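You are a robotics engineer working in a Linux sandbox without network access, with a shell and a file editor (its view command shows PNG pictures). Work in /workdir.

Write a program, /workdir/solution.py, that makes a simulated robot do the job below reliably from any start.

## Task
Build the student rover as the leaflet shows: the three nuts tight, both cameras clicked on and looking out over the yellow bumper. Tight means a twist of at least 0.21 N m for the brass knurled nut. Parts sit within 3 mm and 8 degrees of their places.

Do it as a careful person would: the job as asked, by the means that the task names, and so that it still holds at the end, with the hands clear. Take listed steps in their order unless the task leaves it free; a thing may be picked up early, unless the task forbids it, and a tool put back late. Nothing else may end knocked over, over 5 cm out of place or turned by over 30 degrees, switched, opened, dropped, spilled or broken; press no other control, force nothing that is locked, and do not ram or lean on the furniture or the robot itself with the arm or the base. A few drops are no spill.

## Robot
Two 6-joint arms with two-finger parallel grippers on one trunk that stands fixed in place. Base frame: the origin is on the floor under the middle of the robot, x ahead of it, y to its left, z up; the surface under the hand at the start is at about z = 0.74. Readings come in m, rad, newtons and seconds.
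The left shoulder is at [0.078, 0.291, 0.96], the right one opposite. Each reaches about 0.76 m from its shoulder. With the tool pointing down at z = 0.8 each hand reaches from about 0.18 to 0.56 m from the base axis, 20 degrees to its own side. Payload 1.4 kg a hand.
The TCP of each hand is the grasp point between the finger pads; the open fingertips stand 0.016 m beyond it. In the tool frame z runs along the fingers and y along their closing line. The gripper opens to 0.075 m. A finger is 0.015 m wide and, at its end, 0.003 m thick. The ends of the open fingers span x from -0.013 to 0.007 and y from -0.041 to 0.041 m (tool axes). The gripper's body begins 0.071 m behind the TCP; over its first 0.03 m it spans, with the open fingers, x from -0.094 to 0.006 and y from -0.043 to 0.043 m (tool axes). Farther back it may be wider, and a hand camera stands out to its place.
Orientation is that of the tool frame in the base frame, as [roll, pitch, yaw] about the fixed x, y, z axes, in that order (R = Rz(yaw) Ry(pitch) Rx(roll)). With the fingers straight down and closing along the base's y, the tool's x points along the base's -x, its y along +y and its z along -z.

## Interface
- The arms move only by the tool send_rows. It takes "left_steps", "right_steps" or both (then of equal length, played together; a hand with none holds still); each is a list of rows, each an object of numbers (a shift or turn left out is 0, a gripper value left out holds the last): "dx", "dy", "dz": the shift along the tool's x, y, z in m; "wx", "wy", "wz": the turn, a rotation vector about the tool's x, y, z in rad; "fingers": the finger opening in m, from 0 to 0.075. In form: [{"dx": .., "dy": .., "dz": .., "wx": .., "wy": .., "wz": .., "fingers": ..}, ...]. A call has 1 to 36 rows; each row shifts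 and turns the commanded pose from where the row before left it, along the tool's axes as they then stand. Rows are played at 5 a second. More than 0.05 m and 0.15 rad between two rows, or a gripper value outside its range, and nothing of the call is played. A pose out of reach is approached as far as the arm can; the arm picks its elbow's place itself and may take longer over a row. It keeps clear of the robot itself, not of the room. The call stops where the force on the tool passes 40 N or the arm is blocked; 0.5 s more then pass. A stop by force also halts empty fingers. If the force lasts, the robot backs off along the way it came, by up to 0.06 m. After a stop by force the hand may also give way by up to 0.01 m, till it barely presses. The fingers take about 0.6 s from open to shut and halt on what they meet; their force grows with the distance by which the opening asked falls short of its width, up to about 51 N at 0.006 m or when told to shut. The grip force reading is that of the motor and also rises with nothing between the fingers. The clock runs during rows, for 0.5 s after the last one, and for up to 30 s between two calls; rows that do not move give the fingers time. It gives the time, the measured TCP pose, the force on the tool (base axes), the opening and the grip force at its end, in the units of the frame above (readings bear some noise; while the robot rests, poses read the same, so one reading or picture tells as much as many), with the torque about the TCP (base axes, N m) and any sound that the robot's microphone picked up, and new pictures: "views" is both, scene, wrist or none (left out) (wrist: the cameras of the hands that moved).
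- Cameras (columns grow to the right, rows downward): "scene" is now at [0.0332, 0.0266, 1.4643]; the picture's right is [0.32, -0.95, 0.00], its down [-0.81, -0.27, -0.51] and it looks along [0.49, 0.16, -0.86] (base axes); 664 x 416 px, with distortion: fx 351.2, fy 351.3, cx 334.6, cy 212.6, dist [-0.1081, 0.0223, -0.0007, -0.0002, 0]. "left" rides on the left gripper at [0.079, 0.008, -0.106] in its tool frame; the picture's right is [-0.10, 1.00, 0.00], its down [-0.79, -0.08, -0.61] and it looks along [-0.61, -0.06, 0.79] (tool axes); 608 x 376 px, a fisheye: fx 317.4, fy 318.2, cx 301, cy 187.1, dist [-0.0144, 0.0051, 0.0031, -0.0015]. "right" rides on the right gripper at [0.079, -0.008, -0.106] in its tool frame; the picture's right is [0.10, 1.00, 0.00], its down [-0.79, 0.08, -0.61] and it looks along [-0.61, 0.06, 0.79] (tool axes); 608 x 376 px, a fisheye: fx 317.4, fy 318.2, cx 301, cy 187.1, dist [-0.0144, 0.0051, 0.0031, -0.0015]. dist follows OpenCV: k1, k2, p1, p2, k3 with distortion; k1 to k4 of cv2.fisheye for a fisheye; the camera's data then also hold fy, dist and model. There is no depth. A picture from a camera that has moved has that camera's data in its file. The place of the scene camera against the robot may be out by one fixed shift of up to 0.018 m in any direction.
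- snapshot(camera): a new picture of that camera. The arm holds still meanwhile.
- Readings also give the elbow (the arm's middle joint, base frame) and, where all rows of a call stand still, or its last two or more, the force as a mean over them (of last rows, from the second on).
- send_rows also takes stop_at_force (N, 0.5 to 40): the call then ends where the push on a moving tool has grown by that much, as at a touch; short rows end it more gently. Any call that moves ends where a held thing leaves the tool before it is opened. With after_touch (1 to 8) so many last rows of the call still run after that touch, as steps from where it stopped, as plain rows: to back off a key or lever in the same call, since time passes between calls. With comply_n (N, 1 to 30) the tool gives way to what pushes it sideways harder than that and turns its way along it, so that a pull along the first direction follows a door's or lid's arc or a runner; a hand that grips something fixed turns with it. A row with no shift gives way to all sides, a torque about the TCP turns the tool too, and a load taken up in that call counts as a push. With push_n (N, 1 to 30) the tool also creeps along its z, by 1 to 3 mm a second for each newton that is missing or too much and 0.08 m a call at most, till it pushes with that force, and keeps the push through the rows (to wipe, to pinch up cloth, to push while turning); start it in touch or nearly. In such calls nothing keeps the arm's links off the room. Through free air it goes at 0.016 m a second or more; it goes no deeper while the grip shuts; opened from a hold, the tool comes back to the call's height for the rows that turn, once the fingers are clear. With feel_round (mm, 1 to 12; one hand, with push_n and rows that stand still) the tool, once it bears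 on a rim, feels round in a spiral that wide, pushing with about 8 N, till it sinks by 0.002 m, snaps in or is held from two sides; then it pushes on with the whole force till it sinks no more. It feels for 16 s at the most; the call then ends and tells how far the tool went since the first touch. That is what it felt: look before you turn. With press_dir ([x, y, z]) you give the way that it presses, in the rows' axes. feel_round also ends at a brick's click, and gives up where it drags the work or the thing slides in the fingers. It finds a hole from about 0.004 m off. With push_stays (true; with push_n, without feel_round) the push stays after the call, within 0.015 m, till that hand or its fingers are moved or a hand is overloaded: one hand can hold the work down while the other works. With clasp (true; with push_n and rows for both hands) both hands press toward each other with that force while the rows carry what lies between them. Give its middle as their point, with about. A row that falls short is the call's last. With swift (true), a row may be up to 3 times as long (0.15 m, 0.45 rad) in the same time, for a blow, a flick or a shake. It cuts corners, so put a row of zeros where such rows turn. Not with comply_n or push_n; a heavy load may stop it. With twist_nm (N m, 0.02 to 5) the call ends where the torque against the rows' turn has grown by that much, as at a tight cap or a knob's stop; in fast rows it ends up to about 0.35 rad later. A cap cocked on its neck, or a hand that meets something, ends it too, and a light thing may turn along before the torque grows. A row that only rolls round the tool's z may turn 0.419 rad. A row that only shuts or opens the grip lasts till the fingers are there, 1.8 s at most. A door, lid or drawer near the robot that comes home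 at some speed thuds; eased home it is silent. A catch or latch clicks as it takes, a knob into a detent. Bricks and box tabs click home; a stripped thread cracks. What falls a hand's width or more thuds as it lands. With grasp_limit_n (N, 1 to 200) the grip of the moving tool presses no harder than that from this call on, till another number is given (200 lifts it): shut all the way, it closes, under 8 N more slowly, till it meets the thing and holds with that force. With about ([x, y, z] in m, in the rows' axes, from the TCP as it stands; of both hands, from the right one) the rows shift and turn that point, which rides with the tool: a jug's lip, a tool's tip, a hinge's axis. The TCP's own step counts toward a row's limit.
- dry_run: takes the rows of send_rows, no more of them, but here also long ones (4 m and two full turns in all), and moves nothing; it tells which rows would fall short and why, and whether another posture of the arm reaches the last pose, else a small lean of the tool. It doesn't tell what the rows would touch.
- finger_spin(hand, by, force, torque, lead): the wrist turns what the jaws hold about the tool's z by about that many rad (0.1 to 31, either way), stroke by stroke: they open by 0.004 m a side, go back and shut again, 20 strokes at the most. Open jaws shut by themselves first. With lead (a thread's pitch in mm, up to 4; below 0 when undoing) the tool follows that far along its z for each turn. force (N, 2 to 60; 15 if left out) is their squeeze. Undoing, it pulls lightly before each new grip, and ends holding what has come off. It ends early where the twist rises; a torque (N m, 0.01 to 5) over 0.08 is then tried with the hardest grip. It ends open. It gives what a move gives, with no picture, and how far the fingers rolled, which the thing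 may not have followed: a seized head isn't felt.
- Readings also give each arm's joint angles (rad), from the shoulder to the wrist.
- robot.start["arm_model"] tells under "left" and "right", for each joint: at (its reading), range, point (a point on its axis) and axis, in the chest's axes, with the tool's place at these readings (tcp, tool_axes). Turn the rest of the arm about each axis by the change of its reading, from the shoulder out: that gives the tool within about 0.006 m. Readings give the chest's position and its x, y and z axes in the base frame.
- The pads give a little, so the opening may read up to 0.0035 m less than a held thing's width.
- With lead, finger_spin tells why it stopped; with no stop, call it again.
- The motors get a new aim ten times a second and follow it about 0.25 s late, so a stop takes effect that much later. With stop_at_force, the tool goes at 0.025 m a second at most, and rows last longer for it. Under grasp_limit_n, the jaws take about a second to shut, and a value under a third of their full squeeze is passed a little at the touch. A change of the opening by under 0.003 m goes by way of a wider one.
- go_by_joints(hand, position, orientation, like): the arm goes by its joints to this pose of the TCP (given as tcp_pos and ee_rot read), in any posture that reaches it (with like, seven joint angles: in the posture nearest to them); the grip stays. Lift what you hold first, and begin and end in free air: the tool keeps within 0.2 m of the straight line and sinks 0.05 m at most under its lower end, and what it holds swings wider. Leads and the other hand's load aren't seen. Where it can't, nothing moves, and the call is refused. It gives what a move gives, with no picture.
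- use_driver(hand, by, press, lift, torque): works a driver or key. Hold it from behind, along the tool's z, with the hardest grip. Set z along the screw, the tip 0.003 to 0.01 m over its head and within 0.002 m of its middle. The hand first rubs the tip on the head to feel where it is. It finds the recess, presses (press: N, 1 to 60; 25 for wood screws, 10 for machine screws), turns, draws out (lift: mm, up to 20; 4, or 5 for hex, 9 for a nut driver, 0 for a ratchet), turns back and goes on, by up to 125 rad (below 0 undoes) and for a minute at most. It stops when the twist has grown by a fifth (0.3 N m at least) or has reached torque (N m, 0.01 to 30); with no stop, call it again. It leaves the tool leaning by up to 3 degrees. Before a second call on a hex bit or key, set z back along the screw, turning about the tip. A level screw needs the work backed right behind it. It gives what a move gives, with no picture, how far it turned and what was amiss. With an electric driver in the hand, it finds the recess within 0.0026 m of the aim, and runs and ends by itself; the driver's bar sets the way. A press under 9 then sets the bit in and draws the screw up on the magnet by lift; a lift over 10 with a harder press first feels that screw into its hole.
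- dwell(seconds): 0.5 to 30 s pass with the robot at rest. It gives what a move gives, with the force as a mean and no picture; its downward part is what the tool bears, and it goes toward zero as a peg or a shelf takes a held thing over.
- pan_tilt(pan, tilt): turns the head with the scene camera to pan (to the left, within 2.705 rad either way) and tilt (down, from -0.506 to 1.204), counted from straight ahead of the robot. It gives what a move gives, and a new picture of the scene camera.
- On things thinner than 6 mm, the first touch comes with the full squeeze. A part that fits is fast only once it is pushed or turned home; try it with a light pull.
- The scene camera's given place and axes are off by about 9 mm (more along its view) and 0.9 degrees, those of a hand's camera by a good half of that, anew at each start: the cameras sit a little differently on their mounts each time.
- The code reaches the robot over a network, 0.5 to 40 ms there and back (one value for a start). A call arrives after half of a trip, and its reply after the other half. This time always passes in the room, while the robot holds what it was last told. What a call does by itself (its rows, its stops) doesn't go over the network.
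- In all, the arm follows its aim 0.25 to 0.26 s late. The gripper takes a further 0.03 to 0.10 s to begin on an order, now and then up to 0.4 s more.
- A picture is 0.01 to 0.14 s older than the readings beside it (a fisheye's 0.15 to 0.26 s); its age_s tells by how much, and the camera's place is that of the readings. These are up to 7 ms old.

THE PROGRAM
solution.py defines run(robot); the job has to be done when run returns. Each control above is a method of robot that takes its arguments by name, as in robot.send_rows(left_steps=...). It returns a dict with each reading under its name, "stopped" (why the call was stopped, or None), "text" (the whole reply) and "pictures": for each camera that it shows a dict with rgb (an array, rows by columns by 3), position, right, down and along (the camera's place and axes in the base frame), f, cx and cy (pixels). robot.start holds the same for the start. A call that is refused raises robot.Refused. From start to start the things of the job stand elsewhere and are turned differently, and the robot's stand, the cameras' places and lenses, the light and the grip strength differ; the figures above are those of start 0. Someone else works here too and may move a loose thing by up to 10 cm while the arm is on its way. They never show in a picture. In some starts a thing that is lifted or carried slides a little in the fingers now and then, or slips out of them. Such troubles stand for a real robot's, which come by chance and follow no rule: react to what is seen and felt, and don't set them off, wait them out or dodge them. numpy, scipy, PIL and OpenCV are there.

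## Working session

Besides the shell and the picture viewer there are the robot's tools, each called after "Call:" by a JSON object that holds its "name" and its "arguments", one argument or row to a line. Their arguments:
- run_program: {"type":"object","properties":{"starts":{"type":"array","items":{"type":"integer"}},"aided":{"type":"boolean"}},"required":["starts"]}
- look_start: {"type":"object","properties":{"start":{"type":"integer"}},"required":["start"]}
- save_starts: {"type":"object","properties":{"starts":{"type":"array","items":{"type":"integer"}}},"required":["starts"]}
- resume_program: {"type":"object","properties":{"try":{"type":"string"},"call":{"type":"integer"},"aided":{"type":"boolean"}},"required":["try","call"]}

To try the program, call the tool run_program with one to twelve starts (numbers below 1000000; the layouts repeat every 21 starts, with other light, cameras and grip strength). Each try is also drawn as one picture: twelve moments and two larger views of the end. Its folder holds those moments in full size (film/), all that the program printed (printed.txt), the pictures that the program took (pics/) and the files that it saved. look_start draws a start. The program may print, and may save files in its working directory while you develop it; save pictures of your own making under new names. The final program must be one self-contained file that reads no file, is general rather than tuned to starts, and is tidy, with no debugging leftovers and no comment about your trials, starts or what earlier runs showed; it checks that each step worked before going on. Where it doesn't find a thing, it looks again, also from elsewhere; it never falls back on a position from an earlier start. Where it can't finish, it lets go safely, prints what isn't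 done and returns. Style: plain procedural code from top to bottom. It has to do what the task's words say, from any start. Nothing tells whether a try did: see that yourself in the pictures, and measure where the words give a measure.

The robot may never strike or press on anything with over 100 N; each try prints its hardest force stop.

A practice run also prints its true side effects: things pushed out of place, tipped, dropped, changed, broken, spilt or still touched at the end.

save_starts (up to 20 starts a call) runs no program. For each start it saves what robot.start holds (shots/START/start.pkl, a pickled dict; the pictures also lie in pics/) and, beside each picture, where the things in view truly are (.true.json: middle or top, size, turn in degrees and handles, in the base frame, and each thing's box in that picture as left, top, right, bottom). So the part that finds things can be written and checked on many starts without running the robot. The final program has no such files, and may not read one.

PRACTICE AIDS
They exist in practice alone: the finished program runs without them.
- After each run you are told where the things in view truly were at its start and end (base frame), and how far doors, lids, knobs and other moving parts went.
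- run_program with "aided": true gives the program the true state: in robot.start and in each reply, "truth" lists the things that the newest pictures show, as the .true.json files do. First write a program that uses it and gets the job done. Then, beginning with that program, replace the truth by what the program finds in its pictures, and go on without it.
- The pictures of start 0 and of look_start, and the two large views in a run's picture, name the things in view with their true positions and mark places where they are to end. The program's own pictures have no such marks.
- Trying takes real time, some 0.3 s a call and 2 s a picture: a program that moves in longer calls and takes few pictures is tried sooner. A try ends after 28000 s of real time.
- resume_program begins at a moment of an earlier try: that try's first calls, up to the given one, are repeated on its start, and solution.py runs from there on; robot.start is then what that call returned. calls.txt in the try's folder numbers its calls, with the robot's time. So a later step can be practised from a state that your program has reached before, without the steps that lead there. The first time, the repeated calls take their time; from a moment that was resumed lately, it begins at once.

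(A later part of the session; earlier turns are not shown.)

```bash
cd /workdir && cat src/e_move.py src/g_plan.py
```

```text
# ---------------------------------------------------------------- moving
# The joints stick, so the arms are steered joint by joint, with each command leading its joint by the friction.

LIVE = {}  # the robot, and its newest readings
AIM = {}  # the joint angles that each arm was last told
LEAD = {hand: np.outer((-1, 1), (3.5, 22, 15, 15, 11, 10)) * 1e-3 for hand in HANDS}  # going down, going up
USUAL_KICK = np.array([(16, 46, 28, 22, 15, 13), (13, 34, 24, 16, 17, 13)]) * 1e-3  # a pulse that just frees a joint
KICK = {hand: USUAL_KICK.copy() for hand in HANDS}
DRIFT = {hand: np.zeros(6) for hand in HANDS}  # where the tool was last seen, against the arm model
HEARD = set()  # the sounds that the microphone picked up
OPEN = 0.075


def read_tool(hand):
    return pose(Rotation.from_euler('xyz', LIVE[hand + '_ee_rot']).as_matrix(), LIVE[hand + '_tcp_pos'])


def joints(hand):
    return solve(hand, read_tool(hand))


def opening(hand):
    return LIVE[hand + '_width']


def held(hand):
    return next((name for name in things(hand) if kind_of(name) in PARTS), None)


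def take_in(reply):
    """Note the readings; return the pictures as views."""
    LIVE.update(reply)
    HEARD.update(sound for sound in ('snap', 'click', 'crack') if sound in str(reply.get('heard')))
    for hand in HANDS:
        POSE[hand] = moved(tool_at(hand, joints(hand)), DRIFT[hand])
        for side, sign in (('+', 1), ('-', -1)):
            attach(f'finger{side}#{hand}', hand, shift(y=sign * opening(hand) / 2 / MM))
    return [as_view(picture, camera) for camera, picture in (reply.get('pictures') or {}).items()]


def snap(camera):
    return as_view(LIVE['robot'].snapshot(camera=camera)['pictures'][camera], camera)


def check_stop(hand):
    if LIVE['stopped'] or 'out of reach' in LIVE['text']:
        AIM[hand] = joints(hand)
        if 'left the tool' in str(LIVE['stopped']) and held(hand):
            lose(held(hand), True)
        raise Trouble(f'the {hand} arm stopped: {LIVE["stopped"] or "out of reach"}')


def play(hand, aims, fingers=None, rest=0, **options):
    """Command these joint angles in turn, then stand still for some rows."""
    rows, T = [], links(hand, AIM[hand])[0]
    for aim in aims:
        x = gap(T, links(hand, aim)[0])
        for q in np.linspace(AIM[hand], aim, 2 + int(max(norm(x[:3]) / .045, norm(x[3:]) / .14)))[1:]:
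            T, before = links(hand, q)[0], T
            rows.append(dict(zip(('dx', 'dy', 'dz', 'wx', 'wy', 'wz'), twist(inv(before) @ T).tolist())))
        AIM[hand] = aim
    rows += [{} for _ in range(rest)]
    if fingers is not None:
        rows[0]['fingers'] = float(np.clip(fingers, 0, OPEN))
    for first in range(0, len(rows), 36):
        take_in(LIVE['robot'].send_rows(**{hand + '_steps': rows[first:first + 36]}, **options))
        check_stop(hand)


def settle(hand):
    """Tell the arm its aim outright, since many small steps add up to an error."""
    T = links(hand, AIM[hand])[0]
    try:
        take_in(LIVE['robot'].go_by_joints(hand=hand, position=T[:3, 3].tolist(), like=LIVE[hand + '_joint angles'],
                                           orientation=Rotation.from_matrix(T[:3, :3]).as_euler('xyz').tolist()))
    except LIVE['robot'].Refused:
        note('REFUSED')
        play(hand, [], rest=1)
    check_stop(hand)


def slack(hand):
    """The aim at which the arm stays where it is and gives way alike to all sides."""
    return joints(hand) + LEAD[hand].mean(0)


def steer(hand, path, free_air=True, **options):
    """Make the joints follow a path; in free air, learn their friction from where they end."""
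    last, travel, aims = joints(hand), np.zeros(6), []
    for q in path:
        step = np.where(np.abs(q - last) > .002, q - last, 0)
        last, travel = last + step, np.where(step * travel < 0, step, travel + step)
        aims.append(q + np.choose(np.sign(travel).astype(int) + 1, (LEAD[hand][0], LEAD[hand].mean(0), LEAD[hand][1])))
    play(hand, aims, **options)
    if free_air:
        for j in np.flatnonzero(np.abs(travel) > .04):
            LEAD[hand][int(travel[j] > 0), j] += .12 * np.clip(path[-1][j] - joints(hand)[j], -.012, .012)


def reach_for(hand, T, exact=True):
    return joints_for(hand, moved(T, -DRIFT[hand]), exact)


def eased(length):
    """Shares of a way that is so many rows long, slowing down at the end."""
    steps = np.r_[.6, np.ones(int(length)), .5, .25]
    return np.cumsum(steps) / steps.sum()


def line(hand, A, B, pace=.02):
    x = gap(A, B)
    path = [reach_for(hand, moved(A, x * share)) for share in eased(max(norm(x[:3]), .25 * norm(x[3:])) / pace)]
    if min(map(leeway, path)) < 0:
        raise Trouble(f'the {hand} arm cannot reach {B[:3, 3].round(3)}')
    return path


def slide(hand, T, pace=.02, **options):
    steer(hand, line(hand, POSE[hand], T, pace), **options)


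def withdraw(hand, up, back=0):
    """Raise the hand and draw it back along its fingers, by so many mm or as far as the arm can."""
    steer(hand, [reach_for(hand, raised(POSE[hand], up * MM * s) @ shift(z=-back * s)).clip(LOW, HIGH)
                 for s in eased((up + back) / 12)], free_air=False, rest=1)


def press(hand, point, force):
    """Push down at point with this many newtons for a moment, the joints staying where they are."""
    _, places, axes = links(hand, joints(hand))
    point = carry(read_tool(hand) @ inv(POSE[hand]), point)
    aim = slack(hand) - np.cross(axes, point - places)[:, 2] * force / STIFFNESS
    ramp = list(np.linspace(slack(hand), aim.clip(LOW, HIGH), 4))
    try:
        play(hand, ramp[1:] + ramp[-1:] + ramp[::-1], rest=2)
    except Trouble:
        note('press stop', LIVE['stopped'])
        if 'blocked' not in str(LIVE['stopped']):
            raise


def trim(hand, goal, point, tolerance, tries=4, loose_shoulder=0.0):
    """Tap the joints toward the angles goal, till the tool is within tolerance (mm, degrees) at point."""
    for count in range(tries):
        q = joints(hand)
        _, places, axes = links(hand, q)
        J = np.vstack([np.cross(axes, point - places).T, axes.T])
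        spread = np.linalg.inv(within(*tolerance)) + np.outer(J[:, 1], J[:, 1]) * loose_shoulder ** 2
        W = J.T @ np.linalg.solve(spread, J)
        best = (goal - q) @ W @ (goal - q) - 1, None
        for used in itertools.chain(*(itertools.combinations(range(6), n) for n in range(1, 7))):
            used, step = list(used), np.zeros(6)
            noise = W.diagonal()[used] * np.array([1, 2, 1.5, 1, 1, 1])[used] ** 2
            step[used] = np.linalg.solve(W[np.ix_(used, used)] + np.diag(noise) * .15 ** 2, W[used] @ (goal - q))
            left = goal - q - step
            cost = left @ W @ left + noise @ (.0005 ** 2 + (.15 * step[used]) ** 2)
            best = min(best, (cost, step), key=lambda one: one[0])
        step = best[1]
        if step is None:
            return count
        way, rest = (step > 0).astype(int), slack(hand)
        gain = np.array([.6, .8, .7, .5, .45, .5])
        play(hand, [rest, rest + np.sign(step) * KICK[hand][way, range(6)] + step / gain, rest + step])
        short = (step - joints(hand) + q) * np.sign(step)
        KICK[hand][way, range(6)] += np.clip(.4 * short / gain / (1 + np.abs(step) / .01), -.004, .002)
        KICK[hand] = KICK[hand].clip(.7 * USUAL_KICK, 1.25 * USUAL_KICK)
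    return tries


# ---------------------------------------------------------------- keeping clear

TRUNK = .165, .92  # the robot keeps its hands beyond this x or above this z


def obstacles(hand, but=()):
    return np.vstack([carry(place(name), SKIN[kind_of(name)]) for name in things()
                      if hand not in chain(name) and name not in but])


@functools.lru_cache
def hand_points(hand, width):
    """The hand's surface in the tool's axes, less the very ends of the fingers."""
    points = np.vstack([SKIN['finger+'][::2] + (0, width / 2, 0), SKIN['finger-'][::2] - (0, width / 2, 0),
                        SKIN['palm'][::2], SKIN[hand + ' stalk'][::2]])
    return points[points[:, 2] < 4 * MM]


def clearance(tree, T, points):
    points = carry(T, points)
    trunk = np.maximum(points[:, 0] - TRUNK[0], points[:, 2] - TRUNK[1])
    return min(tree.query(points, distance_upper_bound=.03)[0].min(), points[:, 2].min() - TABLE, trunk.min(), .03)


def overhead(hand, T, height):
    """Joint angles with the tool over T at this height, drawn in and pitched up as far as the arm needs."""
    out = T[:3, 3] - FOOT[hand]
    out = np.append(out[:2], 0) / norm(out[:2])
    for step in range(30):
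        x = np.r_[(0, 0, height - T[2, 3]) - out * .006 * step, np.cross(out, (0, 0, 1)) * .012 * step]
        q = reach_for(hand, moved(T, x), exact=False)
        if leeway(q) > .02 and q[2] > .6:
            break
    return q.clip(LOW + .02, HIGH - .02)


def travel(hand, T, **options):
    """Go up, across and down to T, as high as it takes to keep clear."""
    tree, points, load = cKDTree(obstacles(hand)), hand_points(hand, OPEN)[::3], held(hand)
    if load:
        points = np.vstack([points, carry(POSE[load], SKIN[kind_of(load)][::1 + len(SKIN[kind_of(load)]) // 500])])
    start, best = POSE[hand], (-1, None)
    ends = [(end[:3, 3], clearance(tree, end, points)) for end in (start, T)]
    DRIFT[hand] = DRIFT[hand] * (norm(gap(start, T)[:3]) < .08)
    if leeway(reach_for(hand, T)) < 0:
        raise Trouble(f'the {hand} arm cannot reach {T[:3, 3].round(3)}')
    for height in np.arange(min(start[2, 3], T[2, 3], 1.1), 1.17, .035):
        corners = [joints(hand)] + [overhead(hand, start, z) for z in np.arange(height, start[2, 3] + .001, -.04)[::-1]]
        corners += [overhead(hand, T, z) for z in np.arange(height, T[2, 3] + .001, -.04)] + [reach_for(hand, T)]
        hops = [gap(links(hand, a)[0], links(hand, b)[0]) for a, b in zip(corners, corners[1:])]
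        run = np.cumsum([0] + [max(norm(x[:3]) / .035, norm(x[3:]) / .11) + 1e-6 for x in hops])
        path = np.array([np.interp(eased(run[-1]) * run[-1], run, column) for column in np.array(corners).T]).T
        margin = 1
        for q in np.vstack([path, (path[1:] + path[:-1]) / 2]):
            at = tool_at(hand, q)
            needed = min([.025] + [.6 * free + .25 * norm(at[:3, 3] - end) for end, free in ends])
            margin = min(margin, clearance(tree, at, points) - needed + .003)
            if margin < best[0]:
                break
        best = max(best, (margin, path), key=lambda one: one[0])
        if margin >= 0:
            break
    steer(hand, best[1], rest=1, **options)
    settle(hand)


def park(hand):
    T = standing(.44, .44, 0, 1.12) @ pointing(20, 50) if hand == 'left' else standing(.45, -.4, 0, 1.12) @ pointing(-14, 50)
    if norm(gap(POSE[hand], T)[:3]) > .03:
        travel(hand, T)


def park_both():
    for hand in HANDS[::-1]:
        park(hand)


# ---------------------------------------------------------------- choosing grips

LOOSE, SQUARE, WIDE = (.5, .5, 1.5, 1.5, 1.5, 15), (.5, .5, 1.5, 1, 1, .5), (.5, .5, 1.5, .7, .7, .3)
# grips: where the pads go, the tool's headings there and the part's width
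# entry: how high over its seat the part first meets the rover; tolerance: how well it is lined up there
PARTS = {
    'short post': dict(grips=[((0, 0, 18), (0,), 15.6)], entry=116, tolerance=LOOSE),
    'long post': dict(grips=[((0, 0, 28), (0,), 15.6)], entry=70, tolerance=LOOSE),
    'mast': dict(grips=[((0, 0, 48), (0,), 12.6)], entry=12, tolerance=LOOSE),
    'nut': dict(grips=[((0, 0, 11), (0,), 27)], entry=8, tolerance=LOOSE),
    'battery': dict(grips=[((x, 0, 20), (0,), 34) for x in (-18, 0, 10, 18)] + [((0, 0, 20), (90,), 66)],
                    entry=11, tolerance=SQUARE),
    'computer': dict(grips=[((0, y, 20), (90, -90), 48) for y in (0, 15, -15)], entry=11, tolerance=SQUARE),
    'plywood deck': dict(grips=[((-7.8, 0, 14), (90, -90), 55)] + [((-7.8, y, 15), (0,), 3) for y in (38.9, -38.9)],
                         entry=76, tolerance=WIDE),
    'top deck': dict(grips=[((14, y, 15), range(-90, 91, 15), 20) for y in (40, -40)], entry=15, tolerance=WIDE),
    'black camera': dict(grips=[((0, 0, 17), (90, -90), 24)], entry=6.4, tolerance=SQUARE),
    'crossbar': dict(grips=[((0, y, 9), (90,), 20) for y in (0, 15, -15)] + [((0, 0, 22), range(-45, 46, 15), 8)],
                     entry=12, tolerance=SQUARE),
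    'white camera': dict(grips=[((0, 0, 22), (0,), 44), ((0, 0, 22), (90, -90), 26)], entry=10,
                         tolerance=(.5, .5, 1.5, 1.5, 1.5, 1.5))}
STEPS = (
    [(f'short post#{i}', shift(*RODS[i], 55)) for i in range(3)]
    + [('battery#0', shift(-12, 32, 55)), ('battery#1', shift(-12, -32, 55)), ('plywood deck', shift(z=95))]
    + [(f'long post#{i}', shift(*RODS[i], 101)) for i in range(3)]
    + [('computer', shift(-7.8, 0, 101)), ('top deck', shift(z=156))]
    + [(f'nut#{i}', shift(*RODS[i], 162)) for i in range(3)]
    + [('black camera', shift(-43.9, 0, 162)), ('mast#0', shift(14, -40, 164)), ('mast#1', shift(14, 40, 164)),
       ('crossbar', shift(14, 0, 246)), ('white camera', shift(14, 0, 259.5))])
SLIDE = 38  # mm that a short post slides down by itself, since its rod would meet the palm


def spins(kind, T):
    """The poses in which a part looks the same as at T."""
    poses = [T @ turn(z=angle) for angle in range(0, 360, 10 if kind in ROUND else 180 if kind in EITHER_WAY else 360)]
    if kind in STICKS and lean(T) > 20:
        poses += [spun @ pose(None, 2 * middle_of(kind)) @ turn(y=180) for spun in poses]
    return poses


def grips(kind):
    """Each way to hold an upright part: how awkward it is, the tool's pose in the part's frame, and the width."""
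    return [(hypot(*point[:2]) / 40 + (width > 60) + 2 * (width < 10),
             shift(*point) @ pointing(yaw, pitch) @ shift(z=-10), width * MM)
            for point, headings, width in PARTS[kind]['grips'] for yaw in headings for pitch in range(-40, 61, 5)]


def tip_grips(kind):
    """More ways to hold a part that has fallen over: with the fingertips, from any side."""
    sides = [turn(), turn(z=180), turn(z=90), turn(z=-90), turn(x=90), turn(x=-90)]
    if kind in ROUND:
        sides = [turn()] + [pose(None, .55 * middle_of(kind))] * (kind in STICKS)
    tools = [side @ pointing(0, pitch) for side in sides for pitch in range(0, 360, 5)] + [turn(x=90)]
    ways = [(.5, pose(None, middle_of(kind)) @ T @ shift(z=-13), np.ptp(main_body(kind)['points'] @ T[:3, 1])) for T in tools]
    return [way for way in ways if way[2] < .06]


def gape(T, width):
    """How far the fingers are open as they go round a part that lies at T."""
    return min(OPEN, width + (.011 if lean(T) > 20 else .024))


def easiest(hand, tools, rise, tree, points):
    """The cost and the index of that tool pose which the arm holds with most ease and room, and can rise from."""
    costs, best = [], (np.inf, 0)
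    for index, T in enumerate(tools):
        low = joints_for(hand, T, False)
        if leeway(low) > .08:
            margin = min(min(leeway(q), q[2] - .5) for q in (low, joints_for(hand, raised(T, rise), False)))
            slant = .5 * ((180 - lean(T)) / 45) ** 2 + (T[2, 1] / .15) ** 2
            if margin > .08:
                costs.append((3 * max(0, .35 - margin) + .5 * abs(low[4]) + .2 * abs(low[5]) + slant, index))
    for cost, index in sorted(costs):
        if cost < best[0]:
            free = clearance(tree, tools[index], points)
            if free > .0035:
                best = min(best, (cost + (.008 / free) ** 2, index), key=lambda one: one[0])
    return best


def surroundings(hand, name, goal):
    """What the hand must keep clear of as it puts the part at goal."""
    points = obstacles(hand, [name])
    return cKDTree(points[norm(points[:, :2] - goal[:2, 3], axis=1) > .006] if kind_of(name) in ROUND else points)


def sweep(goal, grip, tree, sense):
    """By how many degrees the left hand can swing round a nut at goal, to the left (sense 1) or right (-1)."""
    points = hand_points('left', .042)[::2]
    for angle in range(10, 200, 10):
        T = goal @ turn(z=sense * angle) @ grip
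        q = joints_for('left', T, False)
        if min(leeway(q), q[2] - .5) < .12 or clearance(tree, T, points) < .002:
            break
    return angle - 10


def way_to_fit(kind, goal, spare, grip, width, tree):
    """The cost of fitting a part with this grip from spare mm over its entry, and the part's pose on its seat."""
    goals, low = spins(kind, goal), SLIDE * (kind == 'short post')
    cost, index = easiest('left', [raised(T, low * MM) @ grip for T in goals], (PARTS[kind]['entry'] + spare - low) * MM,
                          tree, hand_points('left', width + .005))
    if kind == 'nut' and cost < np.inf:
        cost += (120 / (1 + sum(sweep(goals[index], grip, tree, sense) for sense in (1, -1)))) ** 2
    return cost, goals[index]


def ways_to_take(hand, kind, T, holds, tree):
    """For each hold, the cost of taking a part that lies at T, and the part's pose as turned for it."""
    poses, ways = np.array(spins(kind, T)), []
    floor = bottom(kind, T) - .7 * MM
    for _, grip, width in holds:
        tools = poses @ grip
        tips = tools[:, 2, 3] + .016 * tools[:, 2, 2] - .0063 * np.abs(tools[:, 2, 0])
        sound = np.flatnonzero((tips > floor) & (tools[:, 2, 2] < -.2) & (np.abs(tools[:, 2, 1]) < .5))
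        cost, index = easiest(hand, tools[sound], .045, tree, hand_points(hand, gape(T, width)))
        ways.append((cost, poses[sound[index]] if len(sound) else T))
    return ways


def free_places(name, sides):
    """Poses in which a part can be laid on the table clear of all else: on each of these sides, turned every way."""
    kind, places = kind_of(name), []
    tree = cKDTree(np.vstack([carry(POSE[other], SKIN[kind_of(other)])[:, :2] for other in loose_things() if other != name]))
    spots = np.mgrid[.31:.5:.02, -.12:.52:.02].reshape(2, -1).T
    room = tree.query(spots)[0].clip(max=.08)
    for handy, side in itertools.product(((.34, .12), (.34, .02), (.4, .3)), sides):
        for yaw in [0] if kind in ROUND and abs(side[2, 2]) > .5 else range(0, 360, 30):
            poses = (standing(*spot, yaw) @ side for spot in spots[np.argsort(norm(spots - handy, axis=1) - 1.5 * room)])
            free = (T for T in poses if tree.query(carry(T, SKIN[kind][::5])[:, :2])[0].min() > .022)
            places += itertools.islice(free, 1)
    return places


def next_move(name, seat):
    """The first move of the easiest way to get a part to its seat, regripping it on the table where that helps.

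    Returns the hand, the grip, the width, the part's pose as turned for the grip, and where to lay it, if anywhere.
    """
    kind, start, goal = kind_of(name), place(name), place('base') @ seat
    fallen, near_goal = lean(start) > 20, surroundings('left', name, goal)
    holds = grips(kind) + (tip_grips(kind) if fallen else [])
    trees = [cKDTree(obstacles(hand, [name])) for hand in HANDS]
    awkward, fitting = np.array([hold[0] for hold in holds]), np.full((2, len(holds)), np.inf)
    for i, (_, grip, width) in enumerate(holds if kind in STICKS else grips(kind)):
        fitting[0, i] = way_to_fit(kind, goal, 12, grip, width, near_goal)[0]

    def options(places):
        ways = [[ways_to_take(hand, kind, T, holds, tree) for hand, tree in zip(HANDS, trees)] for T in places]
        return ways, np.array([[[cost for cost, _ in row] for row in rows] for rows in ways])

    ways, costs = options([start])  # by place, hand and hold
    onward, laying = fitting, None
    if (costs + awkward + fitting).min() > (awkward + fitting).min() + 3:
        steady = rests(kind)[kind == 'mast':1 if not fallen else 2 if kind in STICKS else None]
        ways, costs = options([start] + free_places(name, steady))
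        for _ in range(4):
            laying = 1 + costs + (costs + awkward + onward).min((1, 2), keepdims=True)
            laying[0] = np.inf
            onward = np.minimum(fitting, laying.min(0))
    total = costs[0] + awkward + onward
    if total.min() == np.inf:
        raise Trouble(f'no grip takes the {kind} to its place')
    h, i = np.unravel_index(total.argmin(), total.shape)
    spot = ways[laying[:, h, i].argmin()][h][i][1] if onward[h, i] < fitting[h, i] else None
    note('PLAN', name, total.min(), HANDS[h], round(holds[i][2] * 1e3), 'l%.0f' % lean(start), *[
        'p%.0f y%.0f' % (degrees(asin(-(T @ holds[i][1])[2, 0])), heading(T @ holds[i][1] @ turn(z=90)) - 90) for T in (ways[0][h][i][1], spot) if T is not None],
        'rel%.0f' % (180 - lean(holds[i][1])) if spot is None else 'to l%.0f %.2f %.2f' % (lean(spot), *spot[:2, 3]))
    return HANDS[h], *holds[i][1:], ways[0][h][i][1], spot
```

```bash
cd /workdir && cat src/h_work.py
```

```text
# ---------------------------------------------------------------- finding things again

def look_at(point, yaw, distance):
    """Show a point to a hand's camera, from about this heading and so many mm off; returns the view, or None."""
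    tools = [pose(None, point) @ pointing(yaw + aside, pitch) @ shift(z=-distance - more)
             for aside in (0, 18, -18, 36, -36) for pitch in (20, 32, 45, 5) for more in (0, 40) if pitch > 5 or distance > 100]
    (cost, index), hand = min((easiest(hand, tools, .01, cKDTree(obstacles(hand)), hand_points(hand, OPEN)), hand)
                              for hand in HANDS if not held(hand))
    if cost == np.inf:
        return None
    park(HANDS[hand == 'left'])
    travel(hand, tools[index], fingers=OPEN)
    view = snap(hand)
    measure([view], [name for name in neighbours(hand, 9) if norm(POSE[name][:2, 3] - point[:2]) > .005])
    return view


def seek(name, hints):
    """Search the table with the hands' cameras, first at the poses hinted at and where the thing was last."""
    spots = [T[:2, 3] for T in hints] + [LOST[name]] + list(np.mgrid[.36:.55:.18, -.12:.5:.2].reshape(2, -1).T)
    spots[len(hints):] = sorted(spots[len(hints):], key=lambda spot: norm(spot - LOST[name]))
    for spot in spots:
        views = []
        for yaw in (-60, 60, 0):
            view = look_at(on_surface([spot], name)[0], yaw, 170)
            views += [keep_for_search(view, f'look {yaw}')] if view else []
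        park_both()
        found = recognise(views, name, spot, hints + [place('base') @ seat for part, seat in STEPS if part == name])
        note('SEEK', name, spot, len(views), found, evidence(views, [name]), agreement(views, [name]), POSE[name][:3, 3] * 1e3, lean(POSE[name]))
        if found:
            attach(name, 'base' if name != 'base' and norm(gap(POSE['base'], POSE[name])[:2]) < .095 else None)
            return
        lose(name, True)
    raise Trouble(f'the {kind_of(name)} was not found')


def take_stock(needed):
    """Look at the table with the arms out of the way, and find again what is no longer in its place."""
    park_both()
    scene = snap('scene')
    for name in loose_things():
        before = POSE[name]
        fit([scene], things(name), flat(name, 1.5, 1), 12)
        gone = evidence([scene], things(name)) < -1
        POSE[name] = before
        if gone:
            lose(name, lean(before) > 20)
    for name in sorted(LOST, key=lambda name: name in UPSET):
        found = find_on_table(scene, name)
        note('REFIND', name, found, name in UPSET, (POSE[name][:2, 3] - LOST[name]) * 1e3)
        if name in UPSET or not found and name in (needed, 'base', 'rack'):
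            hints = [POSE[name]] * found
            lose(name, True)
            seek(name, hints)
        elif not found:
            POSE[name] = standing(*LOST[name])
        UPSET.discard(name)
        del LOST[name]


def face(view, name):
    """Fit a part to the view both ways round and keep the better; returns by how much evidence it is better."""
    best = {}
    for start in [POSE[name] @ shift(x) for x in (0, 9, -9)]:
        for way in (0, 1, 0):
            POSE[name] = start
            fit([view], [name], flat(name, 5, 4), 60)
            best[way] = max(best.get(way, (-np.inf,)), (evidence([view], [name]), POSE[name]), key=lambda one: one[0])
            start = POSE[name] @ turn(z=180)
    POSE[name] = best[int(best[1][0] > best[0][0])][1]
    return abs(best[1][0] - best[0][0])


def inspect(name):
    """Look at a part from one side after another, till its lenses or ports tell which way it faces."""
    start = POSE[name]
    for side in (0, 70, -70):
        view = look_at(carry(start, middle_of(kind_of(name))), (heading(start) + 90) % 180 - 90 + side, 70)
        lead = face(view, name) if view else 0
        note('inspect', name, view and view['frame'], lead, view and agreement([view], [name]), heading(POSE[name]))
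        if lead > 4 and agreement([view], [name]) > .52:
            return
        POSE[name] = start
    raise Trouble(f'the {kind_of(name)} is not where it was')


# ---------------------------------------------------------------- picking

def in_hand(hand):
    return inv(POSE[hand]) @ place(held(hand))


def approach(hand, name, grip, width):
    """Put the open fingers round a part."""
    root, T, narrow = chain(name)[-1], place(name) @ grip, gape(place(name), width)
    cramped = clearance(cKDTree(obstacles(hand, [name])), raised(T, .022), hand_points(hand, OPEN)) < .004
    travel(hand, raised(T, .04), fingers=narrow if cramped else OPEN)
    for height in (.022, 0):
        view = snap(hand)
        measure([view], neighbours(hand) + [root])
        fit([view], things(root), flat(root, 9, 4), 150)
        measure([view], neighbours(hand) + [root], guesses=0)
        note('pick look', name, agreement([view], [name]), DRIFT[hand] * 1e3)
        if agreement([view], [name]) < .4:
            raise Trouble(f'the {kind_of(name)} is not where it was')
        T = raised(place(name) @ grip, height)
        slide(hand, T, .012, fingers=None if height else narrow, rest=1)
        trim(hand, reach_for(hand, T), T[:3, 3], (1.5, 1.5, 4, 3, 3, 4) if height else (.8, .8, 1.2, 1.2, 1.2, 3))
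    note('at grip', gap(T, POSE[hand]) * 1e3)


def pick(hand, name, grip, width, start):
    """Grip a part and lift it; start is its pose, as turned for this grip."""
    attach(name, PARENT.get(name), inv(place(PARENT.get(name))) @ start)
    approach(hand, name, grip, width)
    lift = max(40, PARTS[kind_of(name)]['entry'] + 12) if PARENT[name] == 'base' else 40
    play(hand, [slack(hand)], fingers=width + .003, rest=1)
    play(hand, [], fingers=0, rest=4, grasp_limit_n=200)
    view = snap(hand)
    attach(name, None)
    measure([view], neighbours(hand, 7) + [name], {name: upright(name, within(1.5, 1.5, .1, .7, .7, 3))})
    note('gripped', opening(hand) * 1e3, LIVE[hand + '_gripper_force'], agreement([view], [name]), twist(inv(grip) @ inv(place(name)) @ POSE[hand]) * 1e3)
    if not -.0035 < opening(hand) - width < .002 or opening(hand) < .0008:
        raise Trouble(f'the fingers missed the {kind_of(name)}')
    attach('grip#' + hand, hand, shift(z=8))
    attach(name, 'grip#' + hand)
    withdraw(hand, lift)


def look_at_load(hands, roots, loose=None):
    """Measure the part that the first of the hands holds against the things on roots."""
    name, frame = held(hands[0]), 'grip#' + hands[0]
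    views = [snap(hand) for hand in hands]
    measure(views, roots + [name], {frame: within(.7, .3, .7, .5, 1.2, .5), **(loose or {})})
    note('load', agreement(views, [name]), agreement(views, things('base')), tally(views, things('base'))[1], twist(shift(z=-8) @ POSE[frame]) * 1e3)
    return views


def open_up(hand):
    play(hand, [slack(hand)], rest=1)
    play(hand, [], fingers=opening(hand) + .013, rest=2)


def let_go(hand, parent):
    open_up(hand)
    attach(held(hand), parent)


def set_down(hand, spot):
    name = held(hand)
    travel(hand, raised(spot @ inv(in_hand(hand)), .025))
    look_at_load([hand], neighbours(hand))
    slide(hand, raised(spot @ inv(in_hand(hand)), -.003), .008, free_air=False)
    let_go(hand, None)
    tipping = radians((lean(spot) + 45) % 90 - 45) * np.cross(spot[:3, 2], (0, 0, 1))
    T = moved(spot, gap(spot, POSE[name]) * (1, 1, 0, 0, 0, 1) + np.append(np.zeros(3), tipping))
    POSE[name] = raised(T, TABLE - bottom(kind_of(name), T))
    withdraw(hand, 40)


def put_aside(hand):
    """Lay what the hand holds on a free part of the table."""
    kind = kind_of(held(hand))
    spots = [T for spot in free_places(held(hand), [np.eye(4)] + rests(kind)[1:]) for T in spins(kind, spot)]
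    cost, index = easiest(hand, [T @ inv(in_hand(hand)) for T in spots], .04, cKDTree(obstacles(hand)),
                          hand_points(hand, opening(hand) + .013))
    if cost == np.inf:
        raise Trouble(f'there is no room to put the {kind} aside')
    set_down(hand, spots[index])


def fetch(name, seat):
    """Take a part into the left hand, so that it can go to its seat."""
    if kind_of(name) in ('computer', 'black camera', 'white camera') and name in loose_things() and lean(POSE[name]) < 3:
        inspect(name)
    for _ in range(6):
        hand, grip, width, start, spot = next_move(name, seat)
        park(HANDS[hand == 'left'])
        pick(hand, name, grip, width, start)
        if spot is None:
            return
        set_down(hand, spot)
        park('right')
    raise Trouble(f'no grip takes the {kind_of(name)} to its place')


# ---------------------------------------------------------------- fitting

FITTED = set()  # the parts that are known to be in their places
THREAD = 1.25  # mm per turn
TIGHT = 0.43  # N m as read; of this, up to 0.15 is the wrist's own friction


def tool_over(seat, height):
    """The left tool's pose that holds its part so many mm over the seat."""
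    return place('base') @ seat @ shift(z=height) @ inv(in_hand('left'))


def offset(name, seat):
    """How far a part is from its seat, in mm."""
    return gap(place('base') @ seat, place(name))[:3] / MM


def watch(seat, entry):
    """Bring the right hand's camera to look at a seat from the side."""
    x, y, z = (place('base') @ seat)[:3, 3]
    T = standing(x - .1, POSE['base'][1, 3] - .25, 0, max(.97, z + entry * MM + .07)) @ pointing(66, 38)
    travel('right', tool_at('right', overhead('right', T, T[2, 3])))


def line_up(name, seat, eyes):
    """Steer the part by sight till it hangs just over where it enters; returns the joints' way in from there."""
    part = PARTS[kind_of(name)]
    down = np.eye(6)[1] * MM / (norm((place(name)[:3, 3] - FOOT['left'])[:2]) - .02)
    for count in range(7):
        views = look_at_load(eyes, ['base'])
        if evidence(views, things('base')) < -5:
            raise Trouble('the rover is not where it was')
        touch = reach_for('left', tool_over(seat, part['entry']))
        note('hover', count, offset(name, seat) - (0, 0, part['entry']), gap(place('base') @ seat, place(name))[3:] * 57.3)
        if count == 0:
            steer('left', [joints('left') * (1 - s) + (touch - 6 * down) * s for s in eased(1)])
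        if trim('left', touch - 5 * down, place(name)[:3, 3], part['tolerance'], 3, .005) == 0 and count:
            break
        play('left', [], rest=1)
    start = joints('left')
    start[1] = touch[1]
    return [start + down * mm for mm in (-2, 0, 2)]


def swing(seat, angle, sink=0.0, pace=7.5, **options):
    """Turn the left hand about the upright through a seat."""
    axis, start = place('base') @ seat, POSE['left']
    steer('left', [reach_for('left', axis @ turn(z=angle * s) @ shift(z=-sink * s) @ inv(axis) @ start)
                   for s in eased(abs(angle) / pace)], free_air=False, rest=1, **options)


def enter(name, seat, eyes):
    """Lower the part into or onto what takes it; returns whether it went in."""
    kind, entry = kind_of(name), PARTS[kind_of(name)]['entry']
    path = line_up(name, seat, eyes)
    T = moved(tool_at('left', path[-1]), DRIFT['left'])
    steer('left', path + line('left', T, raised(T, -min(9, entry - 2) * MM), .005), free_air=False, rest=2)
    look_at_load(eyes, ['base'])
    note('ENGAGE', name, offset(name, seat) - (0, 0, entry), LIVE['left_contact_force'])
    if kind == 'nut':
        tree = surroundings('left', name, place(name))
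        swing(seat, -sweep(place('base') @ seat @ shift(z=entry), inv(in_hand('left')), tree, -1), 4, twist_nm=.4)
        slide('left', raised(POSE['left'], .006), free_air=False, rest=2)
        look_at_load(eyes, ['base'])
        note('PULL', offset(name, seat), LIVE['left_contact_force'])
    *aside, height = offset(name, seat)
    return norm(aside) < 4 and height < entry - (-2 if kind == 'nut' else 1.5 if 'camera' in kind else 4)


def insert(name, seat, watched):
    """Carry the held part to its seat and get it started there; returns the seat as turned for this grip."""
    kind, entry, goal = kind_of(name), PARTS[kind_of(name)]['entry'], place('base') @ seat
    cost, goal = way_to_fit(kind, goal, 8, inv(in_hand('left')), opening('left') - .003, surroundings('left', name, goal))
    note('insert', cost)
    if cost == np.inf:
        put_aside('left')
        raise Trouble(f'the {kind} sat badly in the fingers')
    seat = inv(place('base')) @ goal
    for attempt in range(3):
        eyes = HANDS if watched or attempt else HANDS[:1]
        travel('left', tool_over(seat, entry + 14))
        if len(eyes) > 1:
            watch(seat, entry)
        if enter(name, seat, eyes):
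            return seat, eyes
        withdraw('left', max(2, entry + 12 - offset(name, seat)[2]))
    raise Trouble(f'the {kind} did not go in')


def push_home(name, seat):
    """Lower a started part onto its seat, press it on and let it go."""
    kind = kind_of(name)
    lowest = SLIDE if kind == 'short post' else -2
    slide('left', tool_over(seat, lowest), .008, free_air=False, rest=2)
    if 'camera' in kind:
        for force in (10, 15, 20, 26, 32):
            if not HEARD & {'snap', 'click'}:
                press('left', place(name)[:3, 3], force)
                note('PRESS', force, offset(name, seat), LIVE['left_contact_force'], HEARD)
        if not HEARD & {'snap', 'click'}:
            raise Trouble(f'the {kind} did not click on')
        FITTED.add(name)
    elif lowest <= 0:
        press('left', place(name)[:3, 3], 8)
    let_go('left', 'base')
    POSE[name] = seat
    withdraw('left', 15, 20)


def at_seat(name, seat):
    misses = [twist(inv(T) @ POSE[name]) for T in spins(kind_of(name), seat)]
    return PARENT.get(name) == 'base' and any(norm(x[:3]) < 3 * MM and norm(x[3:]) < radians(6.5) for x in misses)


def check_seat(name, seat, eyes):
    """See that a part sits in its place; in doubt, the right hand takes a second look."""
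    for second in (False, True):
        if second:
            watch(seat, 0)
        POSE[name] = seat
        views = [snap(hand) for hand in (HANDS if second else eyes)]
        measure(views, ['base'], {name: within(1, 1, 2, 1, 1, 1)})
        note('SEATED', name, agreement(views, [name]), offset(name, seat), twist(inv(seat) @ POSE[name])[3:] * 57.3)
        if agreement(views, [name]) > .33 and at_seat(name, seat):
            POSE[name] = seat
            return FITTED.add(name)
    lose(name, True)
    raise Trouble(f'the {kind_of(name)} does not sit in its place')


def stroke(seat, span, height):
    """Turn the nut by span degrees, in short steps once it is nearly down; returns whether it has got tight."""
    step = (height - .8) / THREAD * 360
    play('left', [slack('left')], fingers=0, rest=4, grasp_limit_n=25 if step > 13 else 200)
    while span > 0:
        step = min(span, max(13, step))
        swing(seat, -step, step / 360 * THREAD, grasp_limit_n=25 if step > 13 else 200)
        note('end', round(step), LIVE['left_ft_torque'][2], LIVE['left_gripper_force'], opening('left') * 1e3, LIVE['left_contact_force'])
        if LIVE['left_ft_torque'][2] > TIGHT:
            return True
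        span, step = span - step, 0
    return False


def tighten(name, seat):
    """Screw down a started nut that stands between the open fingers, stroke by stroke, till it is tight."""
    grip = shift(z=11) @ pose((inv(place('base') @ seat) @ POSE['left'])[:3, :3]) @ shift(z=-10)
    tree, height = surroundings('left', name, place(name)), np.clip(offset(name, seat)[2], 0, 8)
    left, right = (sweep(place('base') @ seat @ shift(z=4), grip, tree, sense) for sense in (1, -1))
    span = np.clip(left + right, 20, 150)
    first = (left - right + span) / 2
    for _ in range(9 * 360 // span):
        POSE[name] = seat @ shift(z=height)
        now = heading(inv(place(name)) @ POSE['left'] @ inv(grip))
        steer('left', [reach_for('left', place(name) @ turn(z=now + (first - now) * s) @ grip)
                       for s in eased(abs(first - now) / 7.5)], free_air=False)
        settle('left')
        view = snap('left')
        measure([view], ['base'], {name: within(.3, .3, 1, .5, .5, 1)})
        height, T = np.clip(offset(name, seat)[2], 0, 8), place(name) @ turn(z=first) @ grip
        note('stroke', span, offset(name, seat), agreement([view], [name]), agreement([view], things('base')), gap(T, POSE['left']) * 1e3)
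        if agreement([view], [name]) < .22 or evidence([view], things('base')) < 0:
            raise Trouble('the nut is not where it was')
        trim('left', reach_for('left', T), place(name)[:3, 3], (2, 2.5, 2, 3, 3, 15))
        tight = stroke(seat, span, height) and height < 1.5
        if 'crack' in HEARD:
            break
        FITTED.update([name] * bool(tight))
        open_up('left')
        if tight:
            POSE[name] = seat
            return withdraw('left', 15, 20)
        height = max(0, height - span / 360 * THREAD)
    raise Trouble('the nut does not get tight')


def install(name, seat, watched):
    """Do one step of the leaflet, or what is left of it."""
    kind = kind_of(name)
    if kind == 'nut' and PARENT.get(name) == 'base' and norm(offset(name, seat)[:2]) < 4:
        tree = surroundings('left', name, place(name))
        (_, goal), grip, width = min(((way_to_fit(kind, place(name), 32, grip, width, tree), grip, width)
                                      for _, grip, width in grips(kind)), key=lambda way: way[0][0])
        POSE[name] = inv(place('base')) @ goal
        approach('left', name, grip, width)
        return tighten(name, seat)
    if at_seat(name, seat) and 'camera' not in kind:
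        POSE[name] = seat
        return FITTED.add(name)
    if held('left') != name:
        fetch(name, seat)
    checkpoint('picked ' + name)
    HEARD.clear()
    seat, eyes = insert(name, seat, watched or kind in ('top deck', 'crossbar', 'white camera', 'black camera'))
    if kind == 'nut':
        let_go('left', 'base')
        park('right')
        tighten(name, seat)
    else:
        push_home(name, seat)
        if name not in FITTED:
            check_seat(name, seat, eyes)
        park('right')
    checkpoint('put ' + name)


# ---------------------------------------------------------------- the job

def get_clear():
    """After a mishap, open the empty hands and raise both, drawing a held part off the rover."""
    for hand in HANDS:
        play(hand, [slack(hand)], rest=5)
        if opening(hand) < .0008 and held(hand):
            lose(held(hand), True)
        if held(hand) in FITTED:
            attach(held(hand), 'base')
        name, up = held(hand), 25
        if not name:
            open_up(hand)
        elif norm(offset(name, dict(STEPS)[name])[:2]) < 8:
            up = max(10, PARTS[kind_of(name)]['entry'] + 12 - offset(name, dict(STEPS)[name])[2])
        if POSE[hand][2, 3] < 1.08:
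            withdraw(hand, up)


def see_through(name, seat):
    """Try a step till it has worked, taking stock after each mishap."""
    for attempt in range(6):
        try:
            if attempt:
                get_clear()
            if attempt > 1 and name not in FITTED and name not in map(held, HANDS):
                lose(name, True)
            if attempt or LOST:
                take_stock(name)
            for hand in filter(held, HANDS if attempt > 2 else ['right']):
                put_aside(hand)
            if name not in FITTED:
                install(name, seat, attempt > 0)
            return
        except (Trouble, LIVE['robot'].Refused) as trouble:
            print(f'{kind_of(name)}: {trouble}')
            note('TROUBLE', name, trouble, [f.name for f in traceback.extract_tb(trouble.__traceback__)][2:])
    raise Trouble(f'the {kind_of(name)} could not be fitted')


def run(robot):
    try:
        survey(robot)
        checkpoint('survey')
        for name, seat in STEPS:
            see_through(name, seat)
    except (Trouble, robot.Refused) as trouble:
        print(f'Stopping: {trouble}')
    try:
        for hand in filter(held, HANDS):
            put_aside(hand)
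        park_both()
    except (Trouble, robot.Refused) as trouble:
        print(f'The hands are not clear: {trouble}')
    missing = [kind_of(name) for name, _ in STEPS if name not in FITTED]
    print(f'Not done: {", ".join(missing)}' if missing else 'The rover is built.')
```

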